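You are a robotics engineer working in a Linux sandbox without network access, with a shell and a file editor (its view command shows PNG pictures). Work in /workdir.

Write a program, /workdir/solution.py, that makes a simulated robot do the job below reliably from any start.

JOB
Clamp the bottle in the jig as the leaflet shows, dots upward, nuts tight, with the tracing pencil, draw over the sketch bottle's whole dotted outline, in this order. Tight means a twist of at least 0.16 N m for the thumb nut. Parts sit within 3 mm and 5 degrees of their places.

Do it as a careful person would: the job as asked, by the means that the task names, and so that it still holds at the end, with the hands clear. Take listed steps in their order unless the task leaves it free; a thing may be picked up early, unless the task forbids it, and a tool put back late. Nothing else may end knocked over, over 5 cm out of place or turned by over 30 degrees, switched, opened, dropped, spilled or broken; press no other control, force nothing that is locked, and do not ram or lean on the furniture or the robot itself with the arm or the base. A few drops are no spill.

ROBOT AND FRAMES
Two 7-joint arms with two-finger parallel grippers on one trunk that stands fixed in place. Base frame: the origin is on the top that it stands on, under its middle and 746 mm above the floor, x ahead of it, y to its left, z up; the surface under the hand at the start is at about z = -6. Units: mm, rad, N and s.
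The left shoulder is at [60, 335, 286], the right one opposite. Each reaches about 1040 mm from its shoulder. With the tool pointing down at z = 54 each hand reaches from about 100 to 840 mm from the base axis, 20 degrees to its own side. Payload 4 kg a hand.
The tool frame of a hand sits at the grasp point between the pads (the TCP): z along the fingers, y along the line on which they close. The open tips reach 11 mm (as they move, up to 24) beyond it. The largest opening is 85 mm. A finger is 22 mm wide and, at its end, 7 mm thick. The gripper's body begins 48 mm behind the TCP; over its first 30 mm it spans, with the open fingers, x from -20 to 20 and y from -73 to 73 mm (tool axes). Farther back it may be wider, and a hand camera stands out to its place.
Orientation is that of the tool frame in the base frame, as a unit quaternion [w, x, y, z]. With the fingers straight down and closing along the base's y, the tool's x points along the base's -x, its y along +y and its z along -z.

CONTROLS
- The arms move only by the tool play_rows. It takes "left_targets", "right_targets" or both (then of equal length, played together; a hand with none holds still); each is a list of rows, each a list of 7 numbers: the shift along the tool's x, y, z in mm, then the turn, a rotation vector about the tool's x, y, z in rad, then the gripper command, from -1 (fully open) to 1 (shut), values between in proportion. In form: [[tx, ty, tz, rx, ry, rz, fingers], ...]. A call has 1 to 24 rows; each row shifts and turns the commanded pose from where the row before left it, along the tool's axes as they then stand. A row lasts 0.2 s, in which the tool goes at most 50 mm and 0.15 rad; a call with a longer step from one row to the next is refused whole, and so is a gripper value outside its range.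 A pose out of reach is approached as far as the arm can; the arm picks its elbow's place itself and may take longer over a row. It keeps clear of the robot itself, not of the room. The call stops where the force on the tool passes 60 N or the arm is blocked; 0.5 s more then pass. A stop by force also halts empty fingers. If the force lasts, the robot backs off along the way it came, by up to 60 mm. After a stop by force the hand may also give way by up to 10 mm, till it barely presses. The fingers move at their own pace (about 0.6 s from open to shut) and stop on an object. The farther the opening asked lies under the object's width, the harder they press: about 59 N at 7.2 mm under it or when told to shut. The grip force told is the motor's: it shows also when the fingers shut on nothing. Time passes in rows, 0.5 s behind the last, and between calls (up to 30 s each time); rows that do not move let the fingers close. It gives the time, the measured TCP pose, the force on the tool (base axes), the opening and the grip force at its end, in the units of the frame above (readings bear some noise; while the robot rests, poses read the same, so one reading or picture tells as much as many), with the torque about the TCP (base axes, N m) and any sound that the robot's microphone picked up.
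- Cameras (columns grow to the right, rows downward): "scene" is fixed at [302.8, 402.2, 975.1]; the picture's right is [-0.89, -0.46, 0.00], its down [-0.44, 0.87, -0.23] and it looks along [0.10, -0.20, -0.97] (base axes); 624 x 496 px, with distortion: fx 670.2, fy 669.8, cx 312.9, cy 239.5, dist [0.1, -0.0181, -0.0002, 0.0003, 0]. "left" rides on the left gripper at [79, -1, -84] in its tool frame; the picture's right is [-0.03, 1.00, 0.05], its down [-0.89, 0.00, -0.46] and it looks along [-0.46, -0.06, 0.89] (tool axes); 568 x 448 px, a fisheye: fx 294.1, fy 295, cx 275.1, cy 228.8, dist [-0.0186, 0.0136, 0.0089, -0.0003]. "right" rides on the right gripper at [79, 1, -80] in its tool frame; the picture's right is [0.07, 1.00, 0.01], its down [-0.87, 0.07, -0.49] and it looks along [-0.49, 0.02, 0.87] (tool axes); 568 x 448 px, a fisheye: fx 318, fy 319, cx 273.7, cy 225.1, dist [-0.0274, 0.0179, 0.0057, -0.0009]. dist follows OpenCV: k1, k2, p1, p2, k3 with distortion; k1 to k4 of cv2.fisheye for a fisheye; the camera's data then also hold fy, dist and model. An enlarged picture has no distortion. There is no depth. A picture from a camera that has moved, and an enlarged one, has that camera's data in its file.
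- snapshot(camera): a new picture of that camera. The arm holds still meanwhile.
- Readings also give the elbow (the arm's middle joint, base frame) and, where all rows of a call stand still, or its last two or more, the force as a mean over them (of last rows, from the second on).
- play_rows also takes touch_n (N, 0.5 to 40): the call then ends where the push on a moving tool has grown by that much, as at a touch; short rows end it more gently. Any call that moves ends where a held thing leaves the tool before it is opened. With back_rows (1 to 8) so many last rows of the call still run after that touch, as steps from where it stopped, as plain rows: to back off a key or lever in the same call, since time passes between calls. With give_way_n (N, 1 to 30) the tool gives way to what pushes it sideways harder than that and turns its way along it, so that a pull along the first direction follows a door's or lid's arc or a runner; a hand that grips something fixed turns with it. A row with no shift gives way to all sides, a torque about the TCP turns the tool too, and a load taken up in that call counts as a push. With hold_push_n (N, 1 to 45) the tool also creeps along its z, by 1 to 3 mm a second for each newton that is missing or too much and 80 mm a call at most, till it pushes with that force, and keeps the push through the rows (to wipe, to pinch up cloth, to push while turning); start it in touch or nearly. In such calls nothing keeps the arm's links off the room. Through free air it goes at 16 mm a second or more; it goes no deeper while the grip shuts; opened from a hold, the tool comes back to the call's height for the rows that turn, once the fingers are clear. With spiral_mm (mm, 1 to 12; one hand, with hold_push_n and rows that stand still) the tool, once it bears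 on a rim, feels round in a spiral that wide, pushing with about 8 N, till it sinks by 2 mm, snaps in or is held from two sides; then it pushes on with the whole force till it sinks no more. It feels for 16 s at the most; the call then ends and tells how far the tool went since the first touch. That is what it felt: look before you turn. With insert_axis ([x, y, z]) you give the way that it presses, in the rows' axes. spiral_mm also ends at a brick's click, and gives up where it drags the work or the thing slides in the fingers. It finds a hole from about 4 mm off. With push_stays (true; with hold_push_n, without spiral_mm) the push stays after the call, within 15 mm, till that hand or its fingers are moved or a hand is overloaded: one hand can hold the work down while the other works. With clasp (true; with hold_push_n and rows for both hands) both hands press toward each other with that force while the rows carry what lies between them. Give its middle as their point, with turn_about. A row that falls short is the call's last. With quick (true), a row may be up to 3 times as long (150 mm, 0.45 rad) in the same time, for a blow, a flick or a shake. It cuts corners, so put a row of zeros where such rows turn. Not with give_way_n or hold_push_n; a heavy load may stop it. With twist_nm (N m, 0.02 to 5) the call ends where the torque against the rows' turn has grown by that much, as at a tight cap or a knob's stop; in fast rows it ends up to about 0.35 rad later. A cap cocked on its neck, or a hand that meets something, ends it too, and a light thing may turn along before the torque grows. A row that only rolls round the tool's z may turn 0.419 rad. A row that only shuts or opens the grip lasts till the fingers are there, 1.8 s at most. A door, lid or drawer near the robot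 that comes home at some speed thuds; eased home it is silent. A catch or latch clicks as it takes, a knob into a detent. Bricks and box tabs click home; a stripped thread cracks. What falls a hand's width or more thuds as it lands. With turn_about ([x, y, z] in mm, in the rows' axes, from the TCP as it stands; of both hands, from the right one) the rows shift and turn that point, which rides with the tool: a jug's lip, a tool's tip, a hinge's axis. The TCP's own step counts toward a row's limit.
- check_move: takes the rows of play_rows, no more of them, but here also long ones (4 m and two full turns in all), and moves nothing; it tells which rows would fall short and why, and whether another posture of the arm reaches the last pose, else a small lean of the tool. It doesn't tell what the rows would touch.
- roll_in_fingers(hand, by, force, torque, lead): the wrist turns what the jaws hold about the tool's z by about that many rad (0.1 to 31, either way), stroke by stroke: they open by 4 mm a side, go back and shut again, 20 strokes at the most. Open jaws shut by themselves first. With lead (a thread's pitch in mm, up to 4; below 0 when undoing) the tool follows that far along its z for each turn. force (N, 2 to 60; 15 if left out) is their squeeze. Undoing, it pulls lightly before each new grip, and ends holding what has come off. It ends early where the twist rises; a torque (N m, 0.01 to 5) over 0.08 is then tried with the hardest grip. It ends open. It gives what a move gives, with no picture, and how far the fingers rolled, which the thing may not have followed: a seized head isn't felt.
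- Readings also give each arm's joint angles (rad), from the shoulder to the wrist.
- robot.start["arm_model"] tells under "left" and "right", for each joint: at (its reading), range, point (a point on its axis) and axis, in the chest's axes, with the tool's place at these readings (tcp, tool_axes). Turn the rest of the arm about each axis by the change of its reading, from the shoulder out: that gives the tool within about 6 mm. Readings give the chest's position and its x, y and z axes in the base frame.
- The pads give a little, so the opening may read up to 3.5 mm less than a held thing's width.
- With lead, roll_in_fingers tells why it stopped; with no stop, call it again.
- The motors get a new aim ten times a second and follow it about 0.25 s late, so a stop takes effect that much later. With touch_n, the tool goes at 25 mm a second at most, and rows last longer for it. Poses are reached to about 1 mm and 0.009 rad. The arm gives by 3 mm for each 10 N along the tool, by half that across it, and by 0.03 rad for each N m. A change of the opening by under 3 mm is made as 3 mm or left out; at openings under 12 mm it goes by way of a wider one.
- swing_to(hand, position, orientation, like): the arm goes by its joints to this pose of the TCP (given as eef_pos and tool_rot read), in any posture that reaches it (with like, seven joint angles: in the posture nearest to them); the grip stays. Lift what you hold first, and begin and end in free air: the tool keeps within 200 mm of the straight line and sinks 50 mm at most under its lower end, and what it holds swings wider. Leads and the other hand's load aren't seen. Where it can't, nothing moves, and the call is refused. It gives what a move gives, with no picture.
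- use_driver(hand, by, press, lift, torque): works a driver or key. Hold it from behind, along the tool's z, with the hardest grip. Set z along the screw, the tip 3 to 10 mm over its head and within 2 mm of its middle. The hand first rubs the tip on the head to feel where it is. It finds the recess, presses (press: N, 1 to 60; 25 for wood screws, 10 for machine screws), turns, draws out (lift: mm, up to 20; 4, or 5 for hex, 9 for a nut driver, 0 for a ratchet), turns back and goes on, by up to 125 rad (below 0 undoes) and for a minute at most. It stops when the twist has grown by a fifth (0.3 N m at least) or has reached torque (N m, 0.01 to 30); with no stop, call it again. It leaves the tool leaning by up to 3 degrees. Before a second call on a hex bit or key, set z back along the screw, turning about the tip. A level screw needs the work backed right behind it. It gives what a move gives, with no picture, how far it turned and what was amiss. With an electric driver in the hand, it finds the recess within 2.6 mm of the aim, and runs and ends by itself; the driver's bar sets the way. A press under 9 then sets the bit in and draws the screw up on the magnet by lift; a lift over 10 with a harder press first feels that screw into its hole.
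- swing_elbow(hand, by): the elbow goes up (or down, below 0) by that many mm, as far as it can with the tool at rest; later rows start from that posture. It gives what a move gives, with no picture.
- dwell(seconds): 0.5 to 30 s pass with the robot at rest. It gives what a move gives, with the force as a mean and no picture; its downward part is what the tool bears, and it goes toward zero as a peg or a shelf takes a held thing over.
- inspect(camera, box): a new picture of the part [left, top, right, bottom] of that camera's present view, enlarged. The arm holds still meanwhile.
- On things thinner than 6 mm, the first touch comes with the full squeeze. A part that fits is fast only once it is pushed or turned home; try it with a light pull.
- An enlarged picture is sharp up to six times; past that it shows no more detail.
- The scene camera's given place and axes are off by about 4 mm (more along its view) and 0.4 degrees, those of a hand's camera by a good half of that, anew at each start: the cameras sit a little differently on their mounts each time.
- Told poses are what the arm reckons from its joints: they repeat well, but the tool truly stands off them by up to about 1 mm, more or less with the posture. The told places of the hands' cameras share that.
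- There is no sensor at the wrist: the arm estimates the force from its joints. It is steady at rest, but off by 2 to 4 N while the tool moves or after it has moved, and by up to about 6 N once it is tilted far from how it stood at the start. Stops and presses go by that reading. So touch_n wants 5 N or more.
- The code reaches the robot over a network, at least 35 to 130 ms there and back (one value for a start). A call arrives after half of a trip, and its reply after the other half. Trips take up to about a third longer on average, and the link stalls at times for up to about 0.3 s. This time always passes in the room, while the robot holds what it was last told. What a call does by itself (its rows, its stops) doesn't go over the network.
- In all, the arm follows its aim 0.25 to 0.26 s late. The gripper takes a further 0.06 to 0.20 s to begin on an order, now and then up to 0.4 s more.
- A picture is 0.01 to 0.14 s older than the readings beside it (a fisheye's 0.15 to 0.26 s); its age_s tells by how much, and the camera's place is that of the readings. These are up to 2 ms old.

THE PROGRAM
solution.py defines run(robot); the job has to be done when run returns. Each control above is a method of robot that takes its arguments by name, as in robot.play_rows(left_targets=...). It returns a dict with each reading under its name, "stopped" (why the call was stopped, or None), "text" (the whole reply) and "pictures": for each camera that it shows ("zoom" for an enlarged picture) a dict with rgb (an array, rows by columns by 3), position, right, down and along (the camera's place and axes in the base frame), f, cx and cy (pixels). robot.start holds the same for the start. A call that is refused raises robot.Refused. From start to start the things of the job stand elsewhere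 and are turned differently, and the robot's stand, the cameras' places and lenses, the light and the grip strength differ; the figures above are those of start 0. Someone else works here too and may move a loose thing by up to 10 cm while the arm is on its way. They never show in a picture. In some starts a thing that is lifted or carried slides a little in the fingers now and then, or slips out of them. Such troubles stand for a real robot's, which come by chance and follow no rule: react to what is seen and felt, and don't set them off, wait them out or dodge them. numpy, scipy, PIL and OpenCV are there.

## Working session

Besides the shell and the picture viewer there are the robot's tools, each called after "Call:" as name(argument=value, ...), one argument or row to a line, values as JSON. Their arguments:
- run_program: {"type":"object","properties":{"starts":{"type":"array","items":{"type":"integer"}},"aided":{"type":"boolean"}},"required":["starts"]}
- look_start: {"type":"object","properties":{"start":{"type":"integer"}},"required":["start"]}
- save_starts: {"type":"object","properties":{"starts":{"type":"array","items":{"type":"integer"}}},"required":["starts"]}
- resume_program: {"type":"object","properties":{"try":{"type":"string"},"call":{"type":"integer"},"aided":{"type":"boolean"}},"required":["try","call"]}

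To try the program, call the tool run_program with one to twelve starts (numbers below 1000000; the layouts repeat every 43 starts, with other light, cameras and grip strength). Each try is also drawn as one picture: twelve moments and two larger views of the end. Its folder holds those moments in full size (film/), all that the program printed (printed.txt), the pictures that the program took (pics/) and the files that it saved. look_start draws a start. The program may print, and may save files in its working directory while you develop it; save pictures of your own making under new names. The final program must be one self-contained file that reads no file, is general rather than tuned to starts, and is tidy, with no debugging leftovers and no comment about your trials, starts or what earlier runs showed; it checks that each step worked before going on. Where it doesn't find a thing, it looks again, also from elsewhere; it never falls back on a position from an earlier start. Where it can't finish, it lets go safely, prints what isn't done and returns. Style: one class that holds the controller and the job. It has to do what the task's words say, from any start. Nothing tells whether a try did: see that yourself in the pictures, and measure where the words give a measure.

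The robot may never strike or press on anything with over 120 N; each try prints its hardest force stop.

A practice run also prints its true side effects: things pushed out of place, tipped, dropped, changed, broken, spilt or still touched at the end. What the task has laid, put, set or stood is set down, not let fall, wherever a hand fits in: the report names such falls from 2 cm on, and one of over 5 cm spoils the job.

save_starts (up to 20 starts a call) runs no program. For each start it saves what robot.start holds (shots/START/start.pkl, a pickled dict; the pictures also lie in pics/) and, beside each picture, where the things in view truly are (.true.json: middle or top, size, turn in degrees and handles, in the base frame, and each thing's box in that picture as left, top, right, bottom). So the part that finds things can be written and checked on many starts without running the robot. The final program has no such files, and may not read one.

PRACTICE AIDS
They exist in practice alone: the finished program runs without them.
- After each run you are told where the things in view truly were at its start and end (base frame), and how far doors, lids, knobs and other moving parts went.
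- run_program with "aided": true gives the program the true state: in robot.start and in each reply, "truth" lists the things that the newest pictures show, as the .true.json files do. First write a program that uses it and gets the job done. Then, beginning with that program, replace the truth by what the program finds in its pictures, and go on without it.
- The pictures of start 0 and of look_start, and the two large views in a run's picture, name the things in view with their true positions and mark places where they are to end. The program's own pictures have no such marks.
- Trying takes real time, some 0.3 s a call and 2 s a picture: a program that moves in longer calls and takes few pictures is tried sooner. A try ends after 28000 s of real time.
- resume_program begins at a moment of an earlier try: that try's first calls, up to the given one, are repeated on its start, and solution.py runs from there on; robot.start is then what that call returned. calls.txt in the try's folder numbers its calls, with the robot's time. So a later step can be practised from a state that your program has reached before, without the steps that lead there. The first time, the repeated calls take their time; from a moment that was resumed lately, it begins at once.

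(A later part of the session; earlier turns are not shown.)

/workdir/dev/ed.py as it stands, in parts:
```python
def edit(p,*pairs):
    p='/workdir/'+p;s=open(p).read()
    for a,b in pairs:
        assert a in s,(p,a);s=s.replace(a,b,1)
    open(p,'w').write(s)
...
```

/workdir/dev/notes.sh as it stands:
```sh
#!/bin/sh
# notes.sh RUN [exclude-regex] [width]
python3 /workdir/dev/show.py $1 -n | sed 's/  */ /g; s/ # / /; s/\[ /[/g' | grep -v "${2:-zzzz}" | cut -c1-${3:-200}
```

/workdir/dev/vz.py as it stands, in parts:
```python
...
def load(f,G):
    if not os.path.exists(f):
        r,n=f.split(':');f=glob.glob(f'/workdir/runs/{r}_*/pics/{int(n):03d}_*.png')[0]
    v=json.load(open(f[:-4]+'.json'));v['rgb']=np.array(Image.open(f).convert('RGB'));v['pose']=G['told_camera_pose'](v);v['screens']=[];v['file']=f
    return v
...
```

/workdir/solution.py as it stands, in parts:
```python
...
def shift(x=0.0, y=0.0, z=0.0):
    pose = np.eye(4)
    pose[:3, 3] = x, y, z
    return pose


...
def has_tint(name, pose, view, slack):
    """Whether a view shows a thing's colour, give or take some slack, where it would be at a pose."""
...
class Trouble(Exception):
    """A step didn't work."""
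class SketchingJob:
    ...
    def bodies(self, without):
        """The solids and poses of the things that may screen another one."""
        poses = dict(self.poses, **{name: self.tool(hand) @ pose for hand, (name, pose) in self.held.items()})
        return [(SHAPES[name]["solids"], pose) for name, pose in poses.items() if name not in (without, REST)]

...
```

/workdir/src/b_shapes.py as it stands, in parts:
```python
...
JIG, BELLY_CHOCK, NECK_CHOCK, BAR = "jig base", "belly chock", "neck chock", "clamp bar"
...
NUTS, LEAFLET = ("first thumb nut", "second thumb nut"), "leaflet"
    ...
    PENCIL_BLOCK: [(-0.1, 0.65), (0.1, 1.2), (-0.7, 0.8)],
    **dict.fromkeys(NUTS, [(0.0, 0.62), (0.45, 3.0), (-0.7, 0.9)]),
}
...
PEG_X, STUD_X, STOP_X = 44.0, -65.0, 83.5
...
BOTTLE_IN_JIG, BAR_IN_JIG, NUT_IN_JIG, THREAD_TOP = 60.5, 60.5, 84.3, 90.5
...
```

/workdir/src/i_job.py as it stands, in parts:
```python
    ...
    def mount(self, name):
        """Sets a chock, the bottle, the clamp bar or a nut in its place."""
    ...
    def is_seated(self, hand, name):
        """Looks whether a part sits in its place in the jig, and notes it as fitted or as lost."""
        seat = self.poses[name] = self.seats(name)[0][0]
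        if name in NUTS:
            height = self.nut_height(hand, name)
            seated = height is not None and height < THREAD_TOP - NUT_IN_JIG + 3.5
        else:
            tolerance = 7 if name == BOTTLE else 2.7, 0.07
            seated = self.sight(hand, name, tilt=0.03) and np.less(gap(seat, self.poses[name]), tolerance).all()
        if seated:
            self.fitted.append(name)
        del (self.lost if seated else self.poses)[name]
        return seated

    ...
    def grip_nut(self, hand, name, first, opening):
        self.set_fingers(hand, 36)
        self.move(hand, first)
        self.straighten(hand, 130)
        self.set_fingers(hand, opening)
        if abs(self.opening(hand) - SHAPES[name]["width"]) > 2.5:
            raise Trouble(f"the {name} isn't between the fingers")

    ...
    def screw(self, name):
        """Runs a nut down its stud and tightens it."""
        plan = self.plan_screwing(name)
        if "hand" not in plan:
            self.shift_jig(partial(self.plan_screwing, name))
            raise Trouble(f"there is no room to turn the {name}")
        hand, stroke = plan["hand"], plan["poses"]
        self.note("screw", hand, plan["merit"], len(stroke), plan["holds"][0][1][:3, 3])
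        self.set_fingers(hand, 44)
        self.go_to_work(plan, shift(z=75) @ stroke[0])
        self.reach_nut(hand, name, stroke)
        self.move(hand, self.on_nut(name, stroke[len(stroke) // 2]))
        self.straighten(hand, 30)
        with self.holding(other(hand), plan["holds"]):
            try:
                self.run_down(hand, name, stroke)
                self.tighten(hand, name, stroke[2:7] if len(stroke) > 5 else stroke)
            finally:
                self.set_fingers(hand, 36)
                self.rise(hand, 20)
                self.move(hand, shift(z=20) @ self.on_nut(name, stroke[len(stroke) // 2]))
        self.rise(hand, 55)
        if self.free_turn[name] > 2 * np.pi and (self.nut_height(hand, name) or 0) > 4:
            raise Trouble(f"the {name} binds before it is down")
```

```bash
cd /workdir/dev; for d in ../runs/044_*; do r=$(basename $d); echo "== $r $(tail -1 $d/printed.txt | cut -c1-100)"; ./notes.sh $r | grep -E "TROUBLE|STEP|DONE" | tr '\n' ';' | cut -c1-400; echo; done
```

```text
== 044_start129 first thumb nut ED None
75 STEP lay E 68;106 STEP lay D 113;119 TROUBLE moved;120 TROUBLE no lay;122 STEP recover 136;174 DONE None 192;

== 044_start131 tracing pencil E None
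52 STEP lay E 44;119 STEP recover 130;179 DONE None 205;

== 044_start132 clamp bar ES None
75 STEP lay E 70;117 STEP lay S 123;173 STEP recover 193;338 DONE None 393;

== 044_start134 second thumb nut ED None
86 STEP lay E 94;151 STEP lay D 170;239 STEP recover 270;355 TROUBLE the right hand was stopped on its way;442 DONE None 527;

== 044_start137 tracing pencil E the pencil doesn't go into its block
90 STEP lay E 94;121 STEP recover 141;140 TROUBLE the pencil doesn't go into its block;141 TROUBLE the pencil doesn't go into its block;142 TROUBLE the pencil doesn't go into its block;143 DONE the pencil doesn't go into its block 174;

== 044_start140 belly chock ED None
114 STEP lay E 141;170 STEP lay D 216;170 TROUBLE no lay;172 TROUBLE no lay;174 STEP recover 224;238 DONE None 297;

== 044_start141 first thumb nut ED None
73 STEP lay E 63;101 TROUBLE the fingers missed the first thumb nut;134 TROUBLE moved;135 STEP lay D 150;135 TROUBLE no lay;136 TROUBLE no lay;138 STEP recover 160;180 DONE None 210;

== 044_start158 second thumb nut E there is no clear way for the right hand
109 STEP lay E 130;167 STEP recover 207;264 TROUBLE there is no clear way for the right hand;266 TROUBLE there is no clear way for the right hand;268 TROUBLE there is no clear way for the right hand;269 DONE there is no clear way for the right hand 346;

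== 044_start160 sketch bottle  None
107 STEP recover 103;368 DONE None 418;

== 044_start168 neck chock ES the right hand was stopped on its way
64 STEP lay E 61;114 STEP lay S 129;178 STEP recover 203;263 TROUBLE the right hand was stopped on its way;272 TROUBLE row 1 steps farther than a row can; nothing moved;278 TROUBLE the right hand was stopped on its way;279 DONE the right hand was stopped on its way 340;

== 044_start171 sketch bottle  None
66 STEP recover 63;344 DONE None 392;

== 044_start173 sketch bottle U None
123 STEP lay U 134;181 STEP recover 202;512 DONE None 578;
```

```bash
cd /workdir/dev; export OMP_NUM_THREADS=1; python3 - <<'E'
from ed import *
edit('src/i_job.py',
('''        """Looks whether a part sits in its place in the jig, and notes it as fitted or as lost."""''',
 '''        """Looks whether a part's edges and hue show at its place in the jig, and notes it as fitted or as lost."""'''),
('''height is not None and height < THREAD_TOP''','''height is not None and -3.5 < height < THREAD_TOP'''),
('''        if seated:
            self.fitted.append(name)
''','''        view, slack = dict(self.snapshot(hand), screens=self.bodies(name)), np.add(0.04 * len(self.spoilt), (0, 0.2, np.inf))
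        seated = seated and has_tint(name, self.poses[name], view, slack)
        if seated:
            self.fitted.append(name)
'''),
('''            raise Trouble(f"the {name} isn't between the fingers")''',
 '''            self.fitted.remove(name)
            self.lost[name] = self.poses.pop(name)
            raise Trouble(f"the {name} isn't between the fingers")'''),
('''        """Runs a nut down its stud and tightens it."""
''','''        """Runs a nut down its stud and tightens it. A nut that the fingers have missed is first made sure of."""
        self.mount(name)
'''))
edit('src/b_shapes.py',('(0.45, 3.0)','(0.45, 4.0)'))
edit('src/k_steps.py',('tries=8','tries=10'))
E
./build.sh; python3 lint.py
cat > t_isseated.py <<'E'
import sys,glob,re,importlib,pickle,json
sys.path.insert(0,'/workdir');sys.dont_write_bytecode=True
import solution as S
from solution import *
from vz import load
G=vars(S)
for o in pickle.load(open('/tmp/nuts.pkl','rb')):
    if o['kind']!='seat' or o['sj']<.3:continue
    v=load(o['file'],G);v['clear']=np.ones(v['rgb'].shape[:2],np.uint8)
    class J(SketchingJob):
        def __init__(j):
            jig=o['pose']@shift(-STUD_X,-37,-NUT_IN_JIG-o['h']);j.poses={JIG:jig};j.held={};j.lost={NUTS[0]:0};j.fitted=[];j.spoilt=[0]*3*(o['sup']<.5)
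        def enlarge(j,*a):return v
        def snapshot(j,*a):return v
    j=J();r=j.is_seated('left',NUTS[0]);print(int(r),'%.2f'%o['sup'],list(j.lost)==[] ,end=' | ')
E
python3 t_isseated.py
```

```text
undefined attempt trouble
2575 lines; >120: 54 >130: 0 >140: 0
1 0.99 True | 1 0.89 True | 1 0.86 True | 1 0.89 True | 1 0.97 True | 1 0.98 True | 1 0.99 True | 0 0.11 False | 1 0.87 True | 1 0.88 True | 1 0.60 True | 1 1.00 True | 1 0.97 True | 1 0.86 True | 1 0.92 True | 1 0.89 True | 1 0.89 True | 1 0.90 True | 1 0.91 True | 1 0.90 True | 1 0.80 True | 1 0.80 True | 1 0.93 True | 1 0.90 True | 1 0.91 True | 1 0.98 True | 1 0.94 True | 1 0.93 True | 1 0.87 True | 1 0.99 True | 1 0.99 True | 1 0.99 True | 1 0.88 True | 1 0.89 True | 1 0.87 True | 1 0.96 True | 1 0.95 True | 1 0.90 True | 1 0.92 True | 1 0.92 True | 1 0.89 True | 1 0.94 True | 1 0.81 True | 1 1.00 True | 0 0.47 False | 0 0.35 False | 1 0.95 True | 1 0.97 True | 0 0.26 False | 0 0.25 False | 0 0.39 False | 
```

```bash
cd /workdir/dev; export OMP_NUM_THREADS=1; python3 - <<'E'
from ed import *
edit('src/i_job.py',
('''        view, slack = dict(self.snapshot(hand), screens=self.bodies(name)), np.add(0.04 * len(self.spoilt), (0, 0.2, np.inf))
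        seated = seated and has_tint(name, self.poses[name], view, slack)
''','''        view = dict(self.snapshot(hand), screens=self.bodies(name))
        seated = seated and has_tint(name, self.poses[name], view, (0.1, 0.2, np.inf))
'''))
E
./build.sh; python3 lint.py; python3 t_isseated.py | tr '|' '\n' | awk '{print $1}' | sort | uniq -c; cp ../solution.py solution_049.py; diff solution_048.py solution_049.py; python3 -c "
import random,glob
used={int(d.split('start')[-1]) for d in glob.glob('/workdir/runs/*start*') if d.split('start')[-1].isdigit()}
r=random.SystemRandom();S=[r.randrange(1000,1000000) for _ in range(10)];print(S,[s%43 for s in S],used&set(S))"
```

```text
undefined attempt trouble
2575 lines; >120: 53 >130: 0 >140: 0
      1 
      6 0
     45 1
165c165
<     **dict.fromkeys(NUTS, [(0.0, 0.62), (0.45, 3.0), (-0.7, 0.9)]),
---
>     **dict.fromkeys(NUTS, [(0.0, 0.62), (0.45, 4.0), (-0.7, 0.9)]),
2083c2083
<         """Looks whether a part sits in its place in the jig, and notes it as fitted or as lost."""
---
>         """Looks whether a part's edges and hue show at its place in the jig, and notes it as fitted or as lost."""
2087c2087
<             seated = height is not None and height < THREAD_TOP - NUT_IN_JIG + 3.5
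---
>             seated = height is not None and -3.5 < height < THREAD_TOP - NUT_IN_JIG + 3.5
2090a2091,2092
>         view = dict(self.snapshot(hand), screens=self.bodies(name))
>         seated = seated and has_tint(name, self.poses[name], view, (0.1, 0.2, np.inf))
2185a2188,2189
>             self.fitted.remove(name)
>             self.lost[name] = self.poses.pop(name)
2221c2225,2226
<         """Runs a nut down its stud and tightens it."""
---
>         """Runs a nut down its stud and tightens it. A nut that the fingers have missed is first made sure of."""
>         self.mount(name)
2512c2517
<     def attempt(self, step, tries=8):
---
>     def attempt(self, step, tries=10):
[594513, 860264, 432204, 709314, 154014, 472973, 737255, 633747, 832544, 579063] [38, 6, 11, 29, 31, 16, 20, 13, 21, 25] set()
```

Call:
run_program(
  starts=[25809,962967,594513,860264,432204,709314,154014,472973,737255,633747,832544,579063],
)

```text
start 25809: the program ran to its end; ended at 2092 s after 1905 calls; force stops 0; side effects: none; picture: runs/049_start25809/film.png
truly, at the start (base frame, mm): jig base middle [187.0, -13.0, 47.0], turned 46.0 degrees; belly chock middle [231.0, 164.0, 12.0], turned 70.0 degrees; neck chock middle [239.0, -231.0, 17.0], turned 20.0 degrees; sketch bottle middle [394.0, -334.0, 36.0], turned -71.0 degrees; clamp bar middle [416.0, 65.0, 9.0], turned -161.0 degrees; thumb nut middle [101.0, 254.0, 4.0], turned -141.0 degrees; thumb nut middle [368.0, 223.0, 4.0], turned -11.0 degrees; tracing pencil middle [471.0, -154.0, 65.0], turned -163.0 degrees; pencil block middle [471.0, -154.0, 20.0], turned -127.0 degrees; sketching leaflet middle [555.0, 131.0, 128.0], turned -86.0 degrees; bottle rest middle [403.0, -331.0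, 14.0], turned -161.0 degrees; acrylic tub middle [741.0, -462.0, 33.0], turned -96.0 degrees
truly, at the end (base frame, mm): jig base middle [187.0, -13.0, 47.0], turned 45.0 degrees; belly chock middle [218.0, 19.0, 32.0], turned 45.0 degrees; neck chock middle [141.0, -59.0, 37.0], turned 45.0 degrees; sketch bottle middle [188.0, -12.0, 57.0], turned 135.0 degrees; clamp bar middle [141.0, -59.0, 69.0], turned 45.0 degrees; thumb nut middle [115.0, -33.0, 88.0], turned -120.0 degrees; thumb nut middle [168.0, -85.0, 88.0], turned 1.0 degrees; tracing pencil middle [471.0, -151.0, 65.0], turned -48.0 degrees; pencil block middle [471.0, -152.0, 20.0], turned -127.0 degrees
The bottle is clamped, its outline is traced and the pencil is back in its block.

start 962967: the program ran to its end; ended at 2441 s after 1993 calls; force stops 0; side effects: none; picture: runs/049_start962967/film.png
truly, at the start (base frame, mm): jig base middle [368.0, -219.0, 42.0], turned 36.0 degrees; belly chock middle [444.0, -396.0, 7.0], turned 143.0 degrees; neck chock middle [331.0, -26.0, 12.0], turned 89.0 degrees; sketch bottle middle [567.0, -391.0, 31.0], turned -60.0 degrees; clamp bar middle [162.0, -168.0, 4.0], turned 128.0 degrees; thumb nut middle [252.0, -79.0, -1.0], turned 77.0 degrees; thumb nut middle [84.0, -75.0, -1.0], turned 176.0 degrees; tracing pencil middle [516.0, -281.0, 60.0], turned 146.0 degrees; sketching leaflet middle [532.0, 3.0, 123.0], turned -43.0 degrees; pencil block middle [516.0, -281.0, 15.0], turned -71.0 degrees; bottle rest middle [575.0, -387.0, 9.0], turned -150.0 degrees
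truly, at the end (base frame, mm): jig base middle [372.0, -220.0, 42.0], turned 36.0 degrees; belly chock middle [408.0, -194.0, 27.0], turned -144.0 degrees; neck chock middle [320.0, -258.0, 32.0], turned 36.0 degrees; sketch bottle middle [373.0, -219.0, 52.0], turned 126.0 degrees; clamp bar middle [319.0, -258.0, 64.0], turned -144.0 degrees; thumb nut middle [298.0, -228.0, 83.0], turned 92.0 degrees; thumb nut middle [341.0, -288.0, 83.0], turned -70.0 degrees; tracing pencil middle [516.0, -283.0, 60.0], turned 103.0 degrees; pencil block middle [516.0, -282.0, 15.0], turned -71.0 degrees; sketching leaflet middle [532.0, 3.0, 123.0], turned -43.0 degrees; bottle rest middle [575.0, -387.0, 9.0], turned -150.0 degrees
The bottle is clamped, its outline is traced and the pencil is back in its block.

start 594513: the program ran to its end; ended at 2164 s after 1801 calls; force stops 0; side effects: none; picture: runs/049_start594513/film.png
truly, at the start (base frame, mm): jig base middle [444.0, -239.0, 46.0], turned 50.0 degrees; belly chock middle [280.0, -185.0, 11.0], turned -51.0 degrees; neck chock middle [220.0, -329.0, 16.0], turned -82.0 degrees; sketch bottle middle [516.0, -527.0, 35.0], turned -54.0 degrees; clamp bar middle [486.0, -405.0, 8.0], turned -89.0 degrees; thumb nut middle [106.0, -145.0, 3.0], turned 159.0 degrees; thumb nut middle [157.0, -91.0, 3.0], turned 15.0 degrees; tracing pencil middle [564.0, -337.0, 64.0], turned -87.0 degrees; sketching leaflet middle [576.0, -26.0, 128.0], turned -37.0 degrees; bottle rest middle [524.0, -522.0, 13.0], turned -144.0 degrees; pencil block middle [564.0, -337.0, 19.0], turned -41.0 degrees
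truly, at the end (base frame, mm): jig base middle [455.0, -270.0, 46.0], turned 72.0 degrees; belly chock middle [469.0, -228.0, 31.0], turned -108.0 degrees; neck chock middle [435.0, -332.0, 36.0], turned -108.0 degrees; sketch bottle middle [456.0, -270.0, 56.0], turned 162.0 degrees; clamp bar middle [435.0, -332.0, 68.0], turned 72.0 degrees; thumb nut middle [400.0, -320.0, 87.0], turned -140.0 degrees; thumb nut middle [470.0, -343.0, 87.0], turned 69.0 degrees; tracing pencil middle [562.0, -338.0, 64.0], turned -117.0 degrees; pencil block middle [563.0, -338.0, 19.0], turned -41.0 degrees; sketching leaflet middle [576.0, -26.0, 128.0], turned -37.0 degrees; bottle rest middle [524.0, -522.0, 13.0], turned -144.0 degrees
The bottle is clamped, its outline is traced and the pencil is back in its block.

start 860264: the program ran to its end; ended at 2341 s after 2048 calls; force stops 0; side effects: none; picture: runs/049_start860264/film.png
truly, at the start (base frame, mm): jig base middle [217.0, 13.0, 49.0], turned 147.0 degrees; belly chock middle [404.0, 240.0, 14.0], turned -75.0 degrees; neck chock middle [350.0, 118.0, 19.0], turned -39.0 degrees; sketch bottle middle [-58.0, -193.0, 38.0], turned -144.0 degrees; clamp bar middle [162.0, -136.0, 11.0], turned -34.0 degrees; thumb nut middle [114.0, 167.0, 6.0], turned -38.0 degrees; thumb nut middle [55.0, 128.0, 6.0], turned 36.0 degrees; tracing pencil middle [31.0, -122.0, 67.0], turned -145.0 degrees; sketching leaflet middle [433.0, -196.0, 134.0], turned -112.0 degrees
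truly, at the end (base frame, mm): jig base middle [219.0, 12.0, 49.0], turned 147.0 degrees; belly chock middle [182.0, 37.0, 34.0], turned 147.0 degrees; neck chock middle [273.0, -24.0, 39.0], turned 147.0 degrees; sketch bottle middle [219.0, 12.0, 59.0], turned -124.0 degrees; clamp bar middle [273.0, -24.0, 71.0], turned 147.0 degrees; thumb nut middle [253.0, -54.0, 90.0], turned 84.0 degrees; thumb nut middle [293.0, 8.0, 90.0], turned 157.0 degrees; tracing pencil middle [31.0, -122.0, 67.0], turned -157.0 degrees; art brush middle [13.0, -635.0, 131.0], turned -160.0 degrees; pencil block middle [31.0, -122.0, 22.0], turned 176.0 degrees; art brush middle [19.0, -645.0, 131.0], turned -127.0 degrees; art brush middle [38.0, -650.0, 131.0], turned -76.0 degrees; art brush middle [48.0, -642.0, 129.0], turned -83.0 degrees; sketching brush holder middle [33.0, -627.0, 77.0], turned -177.0 degrees; bottle rest middle [-52.0, -200.0, 16.0], turned 126.0 degrees; sketching leaflet middle [433.0, -196.0, 134.0], turned -112.0 degrees
The bottle is clamped, its outline is traced and the pencil is back in its block.

start 432204: the program ran to its end; ended at 2201 s after 1767 calls; force stops 0; side effects: none; picture: runs/049_start432204/film.png
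truly, at the start (base frame, mm): jig base middle [298.0, -322.0, 47.0], turned -177.0 degrees; belly chock middle [367.0, -96.0, 12.0], turned -124.0 degrees; neck chock middle [230.0, -102.0, 17.0], turned -45.0 degrees; sketch bottle middle [484.0, -491.0, 36.0], turned -10.0 degrees; clamp bar middle [616.0, -551.0, 9.0], turned -44.0 degrees; thumb nut middle [394.0, -173.0, 4.0], turned -39.0 degrees; thumb nut middle [210.0, 13.0, 4.0], turned 112.0 degrees; tracing pencil middle [531.0, -248.0, 65.0], turned -109.0 degrees; sketching leaflet middle [547.0, -54.0, 133.0], turned -42.0 degrees; bottle rest middle [485.0, -482.0, 14.0], turned -100.0 degrees; pencil block middle [531.0, -248.0, 20.0], turned -69.0 degrees
truly, at the end (base frame, mm): jig base middle [299.0, -322.0, 47.0], turned 159.0 degrees; belly chock middle [258.0, -306.0, 32.0], turned 159.0 degrees; neck chock middle [359.0, -345.0, 37.0], turned 159.0 degrees; sketch bottle middle [299.0, -321.0, 57.0], turned -112.0 degrees; clamp bar middle [360.0, -345.0, 69.0], turned 159.0 degrees; thumb nut middle [346.0, -379.0, 88.0], turned 117.0 degrees; thumb nut middle [373.0, -310.0, 88.0], turned -58.0 degrees; tracing pencil middle [531.0, -249.0, 65.0], turned -137.0 degrees; pencil block middle [531.0, -248.0, 20.0], turned -69.0 degrees; bottle rest middle [485.0, -482.0, 14.0], turned -100.0 degrees; sketching leaflet middle [547.0, -54.0, 133.0], turned -42.0 degrees
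The bottle is clamped, its outline is traced and the pencil is back in its block.

start 709314: the program ran to its end; ended at 2489 s after 2123 calls; force stops 0; side effects: none; picture: runs/049_start709314/film.png
truly, at the start (base frame, mm): jig base middle [335.0, 8.0, 44.0], turned 96.0 degrees; belly chock middle [483.0, -70.0, 9.0], turned 144.0 degrees; neck chock middle [97.0, -211.0, 14.0], turned 115.0 degrees; sketch bottle middle [778.0, -113.0, 33.0], turned 12.0 degrees; clamp bar middle [392.0, -244.0, 6.0], turned 62.0 degrees; thumb nut middle [481.0, 73.0, 1.0], turned 157.0 degrees; thumb nut middle [154.0, -27.0, 1.0], turned 92.0 degrees; tracing pencil middle [609.0, -37.0, 62.0], turned 51.0 degrees; sketching leaflet middle [472.0, 283.0, 136.0], turned 7.0 degrees; pencil block middle [609.0, -37.0, 17.0], turned 10.0 degrees; bottle rest middle [777.0, -103.0, 11.0], turned -78.0 degrees
truly, at the end (base frame, mm): jig base middle [336.0, 9.0, 44.0], turned 97.0 degrees; belly chock middle [331.0, 53.0, 29.0], turned -83.0 degrees; neck chock middle [343.0, -56.0, 34.0], turned -83.0 degrees; sketch bottle middle [336.0, 10.0, 54.0], turned -173.0 degrees; clamp bar middle [343.0, -56.0, 66.0], turned 97.0 degrees; thumb nut middle [306.0, -60.0, 85.0], turned -128.0 degrees; thumb nut middle [380.0, -52.0, 85.0], turned 165.0 degrees; tracing pencil middle [609.0, -37.0, 62.0], turned 171.0 degrees; pencil block middle [609.0, -37.0, 17.0], turned 10.0 degrees; sketching leaflet middle [472.0, 283.0, 136.0], turned 7.0 degrees
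The bottle is clamped, its outline is traced and the pencil is back in its block.

start 154014: the program ran to its end; ended at 2354 s after 2089 calls; force stops 0; side effects: none; picture: runs/049_start154014/film.png
truly, at the start (base frame, mm): jig base middle [172.0, 151.0, 40.0], turned -86.0 degrees; belly chock middle [266.0, 300.0, 5.0], turned -7.0 degrees; neck chock middle [336.0, 38.0, 10.0], turned -30.0 degrees; sketch bottle middle [126.0, -187.0, 29.0], turned -73.0 degrees; clamp bar middle [52.0, 159.0, 2.0], turned 146.0 degrees; thumb nut middle [286.0, 384.0, -3.0], turned 128.0 degrees; thumb nut middle [317.0, 152.0, -3.0], turned 59.0 degrees; tracing pencil middle [152.0, -48.0, 58.0], turned -12.0 degrees; sketching leaflet middle [502.0, 133.0, 115.0], turned -91.0 degrees; pencil block middle [152.0, -48.0, 13.0], turned -104.0 degrees; bottle rest middle [135.0, -184.0, 7.0], turned -163.0 degrees
truly, at the end (base frame, mm): jig base middle [211.0, 133.0, 40.0], turned -64.0 degrees; belly chock middle [230.0, 93.0, 25.0], turned -63.0 degrees; neck chock middle [182.0, 191.0, 30.0], turned -64.0 degrees; sketch bottle middle [211.0, 133.0, 50.0], turned 26.0 degrees; clamp bar middle [182.0, 191.0, 62.0], turned -64.0 degrees; thumb nut middle [149.0, 175.0, 81.0], turned 128.0 degrees; thumb nut middle [215.0, 207.0, 81.0], turned -6.0 degrees; tracing pencil middle [150.0, -48.0, 58.0], turned -150.0 degrees; art brush middle [490.0, -461.0, 119.0], turned -97.0 degrees; art brush middle [502.0, -460.0, 119.0], turned -64.0 degrees; art brush middle [514.0, -447.0, 119.0], turned -17.0 degrees; art brush middle [512.0, -433.0, 117.0], turned -20.0 degrees; sketching brush holder middle [493.0, -440.0, 67.0],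 turned -115.0 degrees; pencil block middle [150.0, -48.0, 13.0], turned -104.0 degrees; acrylic tub middle [637.0, -525.0, 27.0], turned -60.0 degrees; acrylic tub middle [650.0, -428.0, 27.0], turned -154.0 degrees
The bottle is clamped, its outline is traced and the pencil is back in its block.

start 472973: the program ran to its end; ended at 1848 s after 1666 calls; force stops 0; side effects: none; picture: runs/049_start472973/film.png
truly, at the start (base frame, mm): jig base middle [371.0, 67.0, 42.0], turned -175.0 degrees; belly chock middle [585.0, 74.0, 7.0], turned 73.0 degrees; neck chock middle [695.0, 131.0, 12.0], turned 169.0 degrees; sketch bottle middle [96.0, 170.0, 31.0], turned 171.0 degrees; clamp bar middle [334.0, 197.0, 4.0], turned -67.0 degrees; thumb nut middle [619.0, -47.0, -1.0], turned 105.0 degrees; thumb nut middle [309.0, -44.0, -1.0], turned -52.0 degrees; tracing pencil middle [151.0, -30.0, 60.0], turned -166.0 degrees; sketching leaflet middle [469.0, -249.0, 121.0], turned 172.0 degrees; pencil block middle [151.0, -30.0, 15.0], turned 154.0 degrees
truly, at the end (base frame, mm): jig base middle [373.0, 67.0, 42.0], turned -176.0 degrees; belly chock middle [328.0, 64.0, 27.0], turned -176.0 degrees; neck chock middle [438.0, 71.0, 32.0], turned 4.0 degrees; sketch bottle middle [372.0, 67.0, 52.0], turned -87.0 degrees; clamp bar middle [438.0, 71.0, 64.0], turned -176.0 degrees; thumb nut middle [440.0, 34.0, 83.0], turned -83.0 degrees; thumb nut middle [435.0, 108.0, 83.0], turned 85.0 degrees; tracing pencil middle [150.0, -30.0, 60.0], turned -60.0 degrees; pencil block middle [150.0, -29.0, 15.0], turned 154.0 degrees; bottle rest middle [95.0, 161.0, 9.0], turned 81.0 degrees; sketching leaflet middle [469.0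, -249.0, 121.0], turned 172.0 degrees
The bottle is clamped, its outline is traced and the pencil is back in its block.

start 737255: the program ran to its end; ended at 2292 s after 1997 calls; force stops 0; side effects: none; picture: runs/049_start737255/film.png
truly, at the start (base frame, mm): jig base middle [209.0, -133.0, 46.0], turned 180.0 degrees; belly chock middle [187.0, -267.0, 11.0], turned 139.0 degrees; neck chock middle [298.0, 172.0, 16.0], turned 78.0 degrees; sketch bottle middle [246.0, -363.0, 34.0], turned -95.0 degrees; clamp bar middle [133.0, 15.0, 8.0], turned -88.0 degrees; thumb nut middle [235.0, 57.0, 3.0], turned 36.0 degrees; thumb nut middle [328.0, 66.0, 3.0], turned -160.0 degrees; tracing pencil middle [355.0, -281.0, 64.0], turned 28.0 degrees; sketching leaflet middle [520.0, -31.0, 125.0], turned -80.0 degrees; pencil block middle [355.0, -281.0, 19.0], turned -111.0 degrees; art brush middle [522.0, -653.0, 117.0], turned -149.0 degrees; art brush middle [530.0, -661.0, 117.0], turned -117.0 degrees; art brush middle [555.0, -653.0, 115.0], turned -72.0 degrees; bottle rest middle [255.0, -364.0, 13.0], turned 175.0 degrees; art brush middle [547.0, -662.0, 117.0], turned -69.0 degrees; acrylic tub middle [674.0, -451.0, 31.0], turned -119.0 degrees
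truly, at the end (base frame, mm): jig base middle [211.0, -134.0, 46.0], turned 179.0 degrees; belly chock middle [166.0, -133.0, 31.0], turned -1.0 degrees; neck chock middle [276.0, -135.0, 36.0], turned -1.0 degrees; sketch bottle middle [210.0, -134.0, 55.0], turned -91.0 degrees; clamp bar middle [276.0, -135.0, 68.0], turned 179.0 degrees; thumb nut middle [275.0, -172.0, 87.0], turned -157.0 degrees; thumb nut middle [276.0, -98.0, 87.0], turned -3.0 degrees; tracing pencil middle [355.0, -283.0, 64.0], turned -126.0 degrees; bottle rest middle [255.0, -363.0, 13.0], turned 175.0 degrees; pencil block middle [355.0, -282.0, 19.0], turned -111.0 degrees; sketching leaflet middle [520.0, -31.0, 125.0], turned -80.0 degrees
The bottle is clamped, its outline is traced and the pencil is back in its block.

start 633747: the program ran to its end; ended at 2221 s after 1899 calls; force stops 0; side effects: none; picture: runs/049_start633747/film.png
truly, at the start (base frame, mm): jig base middle [325.0, 86.0, 46.0], turned -123.0 degrees; belly chock middle [142.0, 96.0, 11.0], turned -150.0 degrees; neck chock middle [474.0, 201.0, 16.0], turned 78.0 degrees; sketch bottle middle [119.0, -92.0, 34.0], turned -160.0 degrees; clamp bar middle [148.0, 284.0, 8.0], turned 123.0 degrees; thumb nut middle [313.0, 447.0, 3.0], turned -129.0 degrees; thumb nut middle [359.0, 299.0, 3.0], turned -35.0 degrees; tracing pencil middle [227.0, -38.0, 64.0], turned 178.0 degrees; sketching leaflet middle [521.0, -39.0, 128.0], turned -120.0 degrees; pencil block middle [227.0, -38.0, 19.0], turned -128.0 degrees; bottle rest middle [123.0, -101.0, 13.0], turned 110.0 degrees
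truly, at the end (base frame, mm): jig base middle [324.0, 84.0, 46.0], turned -123.0 degrees; belly chock middle [300.0, 48.0, 31.0], turned 57.0 degrees; neck chock middle [360.0, 139.0, 36.0], turned 57.0 degrees; sketch bottle middle [324.0, 84.0, 55.0], turned -33.0 degrees; clamp bar middle [360.0, 139.0, 68.0], turned 57.0 degrees; thumb nut middle [329.0, 159.0, 87.0], turned 166.0 degrees; thumb nut middle [391.0, 118.0, 87.0], turned 173.0 degrees; tracing pencil middle [226.0, -38.0, 64.0], turned 163.0 degrees; pencil block middle [226.0, -38.0, 19.0], turned -128.0 degrees; bottle rest middle [122.0, -101.0, 13.0], turned 110.0 degrees; art brush middle [165.0, -495.0, 114.0], turned 167.0 degrees; art brush middle [165.0, -506.0, 114.0], turned -161.0 degrees; art brush middle [177.0, -518.0, 114.0], turned -113.0 degrees; sketching leaflet middle [521.0, -39.0, 128.0], turned -120.0 degrees; art brush middle [189.0, -518.0, 112.0], turned -115.0 degrees; sketching brush holder middle [184.0, -499.0, 66.0], turned 150.0 degrees
The bottle is clamped, its outline is traced and the pencil is back in its block.

start 832544: the program ran to its end; ended at 2105 s after 1890 calls; force stops 0; side effects: none; picture: runs/049_start832544/film.png
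truly, at the start (base frame, mm): jig base middle [206.0, -18.0, 45.0], turned 108.0 degrees; belly chock middle [193.0, 328.0, 10.0], turned -90.0 degrees; neck chock middle [281.0, 175.0, 15.0], turned -89.0 degrees; sketch bottle middle [227.0, -328.0, 34.0], turned -115.0 degrees; clamp bar middle [331.0, -53.0, 7.0], turned -8.0 degrees; thumb nut middle [392.0, 115.0, 2.0], turned -33.0 degrees; thumb nut middle [390.0, -86.0, 2.0], turned -116.0 degrees; tracing pencil middle [392.0, -170.0, 63.0], turned 174.0 degrees; sketching leaflet middle [563.0, 39.0, 129.0], turned -84.0 degrees; pencil block middle [392.0, -170.0, 18.0], turned -64.0 degrees; bottle rest middle [236.0, -332.0, 12.0], turned 155.0 degrees; acrylic tub middle [687.0, -446.0, 32.0], turned -129.0 degrees
truly, at the end (base frame, mm): jig base middle [201.0, -8.0, 45.0], turned 106.0 degrees; belly chock middle [189.0, 35.0, 30.0], turned 106.0 degrees; neck chock middle [219.0, -70.0, 35.0], turned 106.0 degrees; sketch bottle middle [201.0, -9.0, 55.0], turned -164.0 degrees; clamp bar middle [219.0, -71.0, 67.0], turned 106.0 degrees; thumb nut middle [255.0, -60.0, 86.0], turned 48.0 degrees; thumb nut middle [184.0, -81.0, 86.0], turned -36.0 degrees; tracing pencil middle [392.0, -170.0, 63.0], turned -91.0 degrees; pencil block middle [392.0, -169.0, 18.0], turned -64.0 degrees; bottle rest middle [236.0, -332.0, 12.0], turned 155.0 degrees
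The bottle is clamped, its outline is traced and the pencil is back in its block.

start 579063: the program ran to its end; ended at 2968 s after 2436 calls; force stops 0; side effects: none; picture: runs/049_start579063/film.png
truly, at the start (base frame, mm): jig base middle [368.0, -219.0, 42.0], turned 36.0 degrees; belly chock middle [444.0, -396.0, 7.0], turned 143.0 degrees; neck chock middle [331.0, -26.0, 12.0], turned 89.0 degrees; sketch bottle middle [567.0, -391.0, 31.0], turned -60.0 degrees; clamp bar middle [162.0, -168.0, 4.0], turned 128.0 degrees; thumb nut middle [252.0, -79.0, -1.0], turned 77.0 degrees; thumb nut middle [84.0, -75.0, -1.0], turned 176.0 degrees; tracing pencil middle [516.0, -281.0, 60.0], turned 146.0 degrees; sketching leaflet middle [532.0, 3.0, 123.0], turned -43.0 degrees; pencil block middle [516.0, -281.0, 15.0], turned -71.0 degrees; bottle rest middle [575.0, -387.0, 9.0], turned -150.0 degrees
truly, at the end (base frame, mm): jig base middle [368.0, -220.0, 42.0], turned 36.0 degrees; belly chock middle [404.0, -194.0, 27.0], turned -144.0 degrees; neck chock middle [316.0, -259.0, 32.0], turned -144.0 degrees; sketch bottle middle [369.0, -220.0, 52.0], turned 126.0 degrees; clamp bar middle [315.0, -259.0, 64.0], turned 36.0 degrees; thumb nut middle [294.0, -229.0, 83.0], turned 92.0 degrees; thumb nut middle [338.0, -289.0, 83.0], turned -83.0 degrees; tracing pencil middle [516.0, -289.0, 60.0], turned -105.0 degrees; pencil block middle [516.0, -288.0, 15.0], turned -71.0 degrees; sketching leaflet middle [532.0, 3.0, 123.0], turned -43.0 degrees; bottle rest middle [575.0, -387.0, 9.0], turned -150.0 degrees
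The bottle is clamped, its outline is traced and the pencil is back in its block.
```

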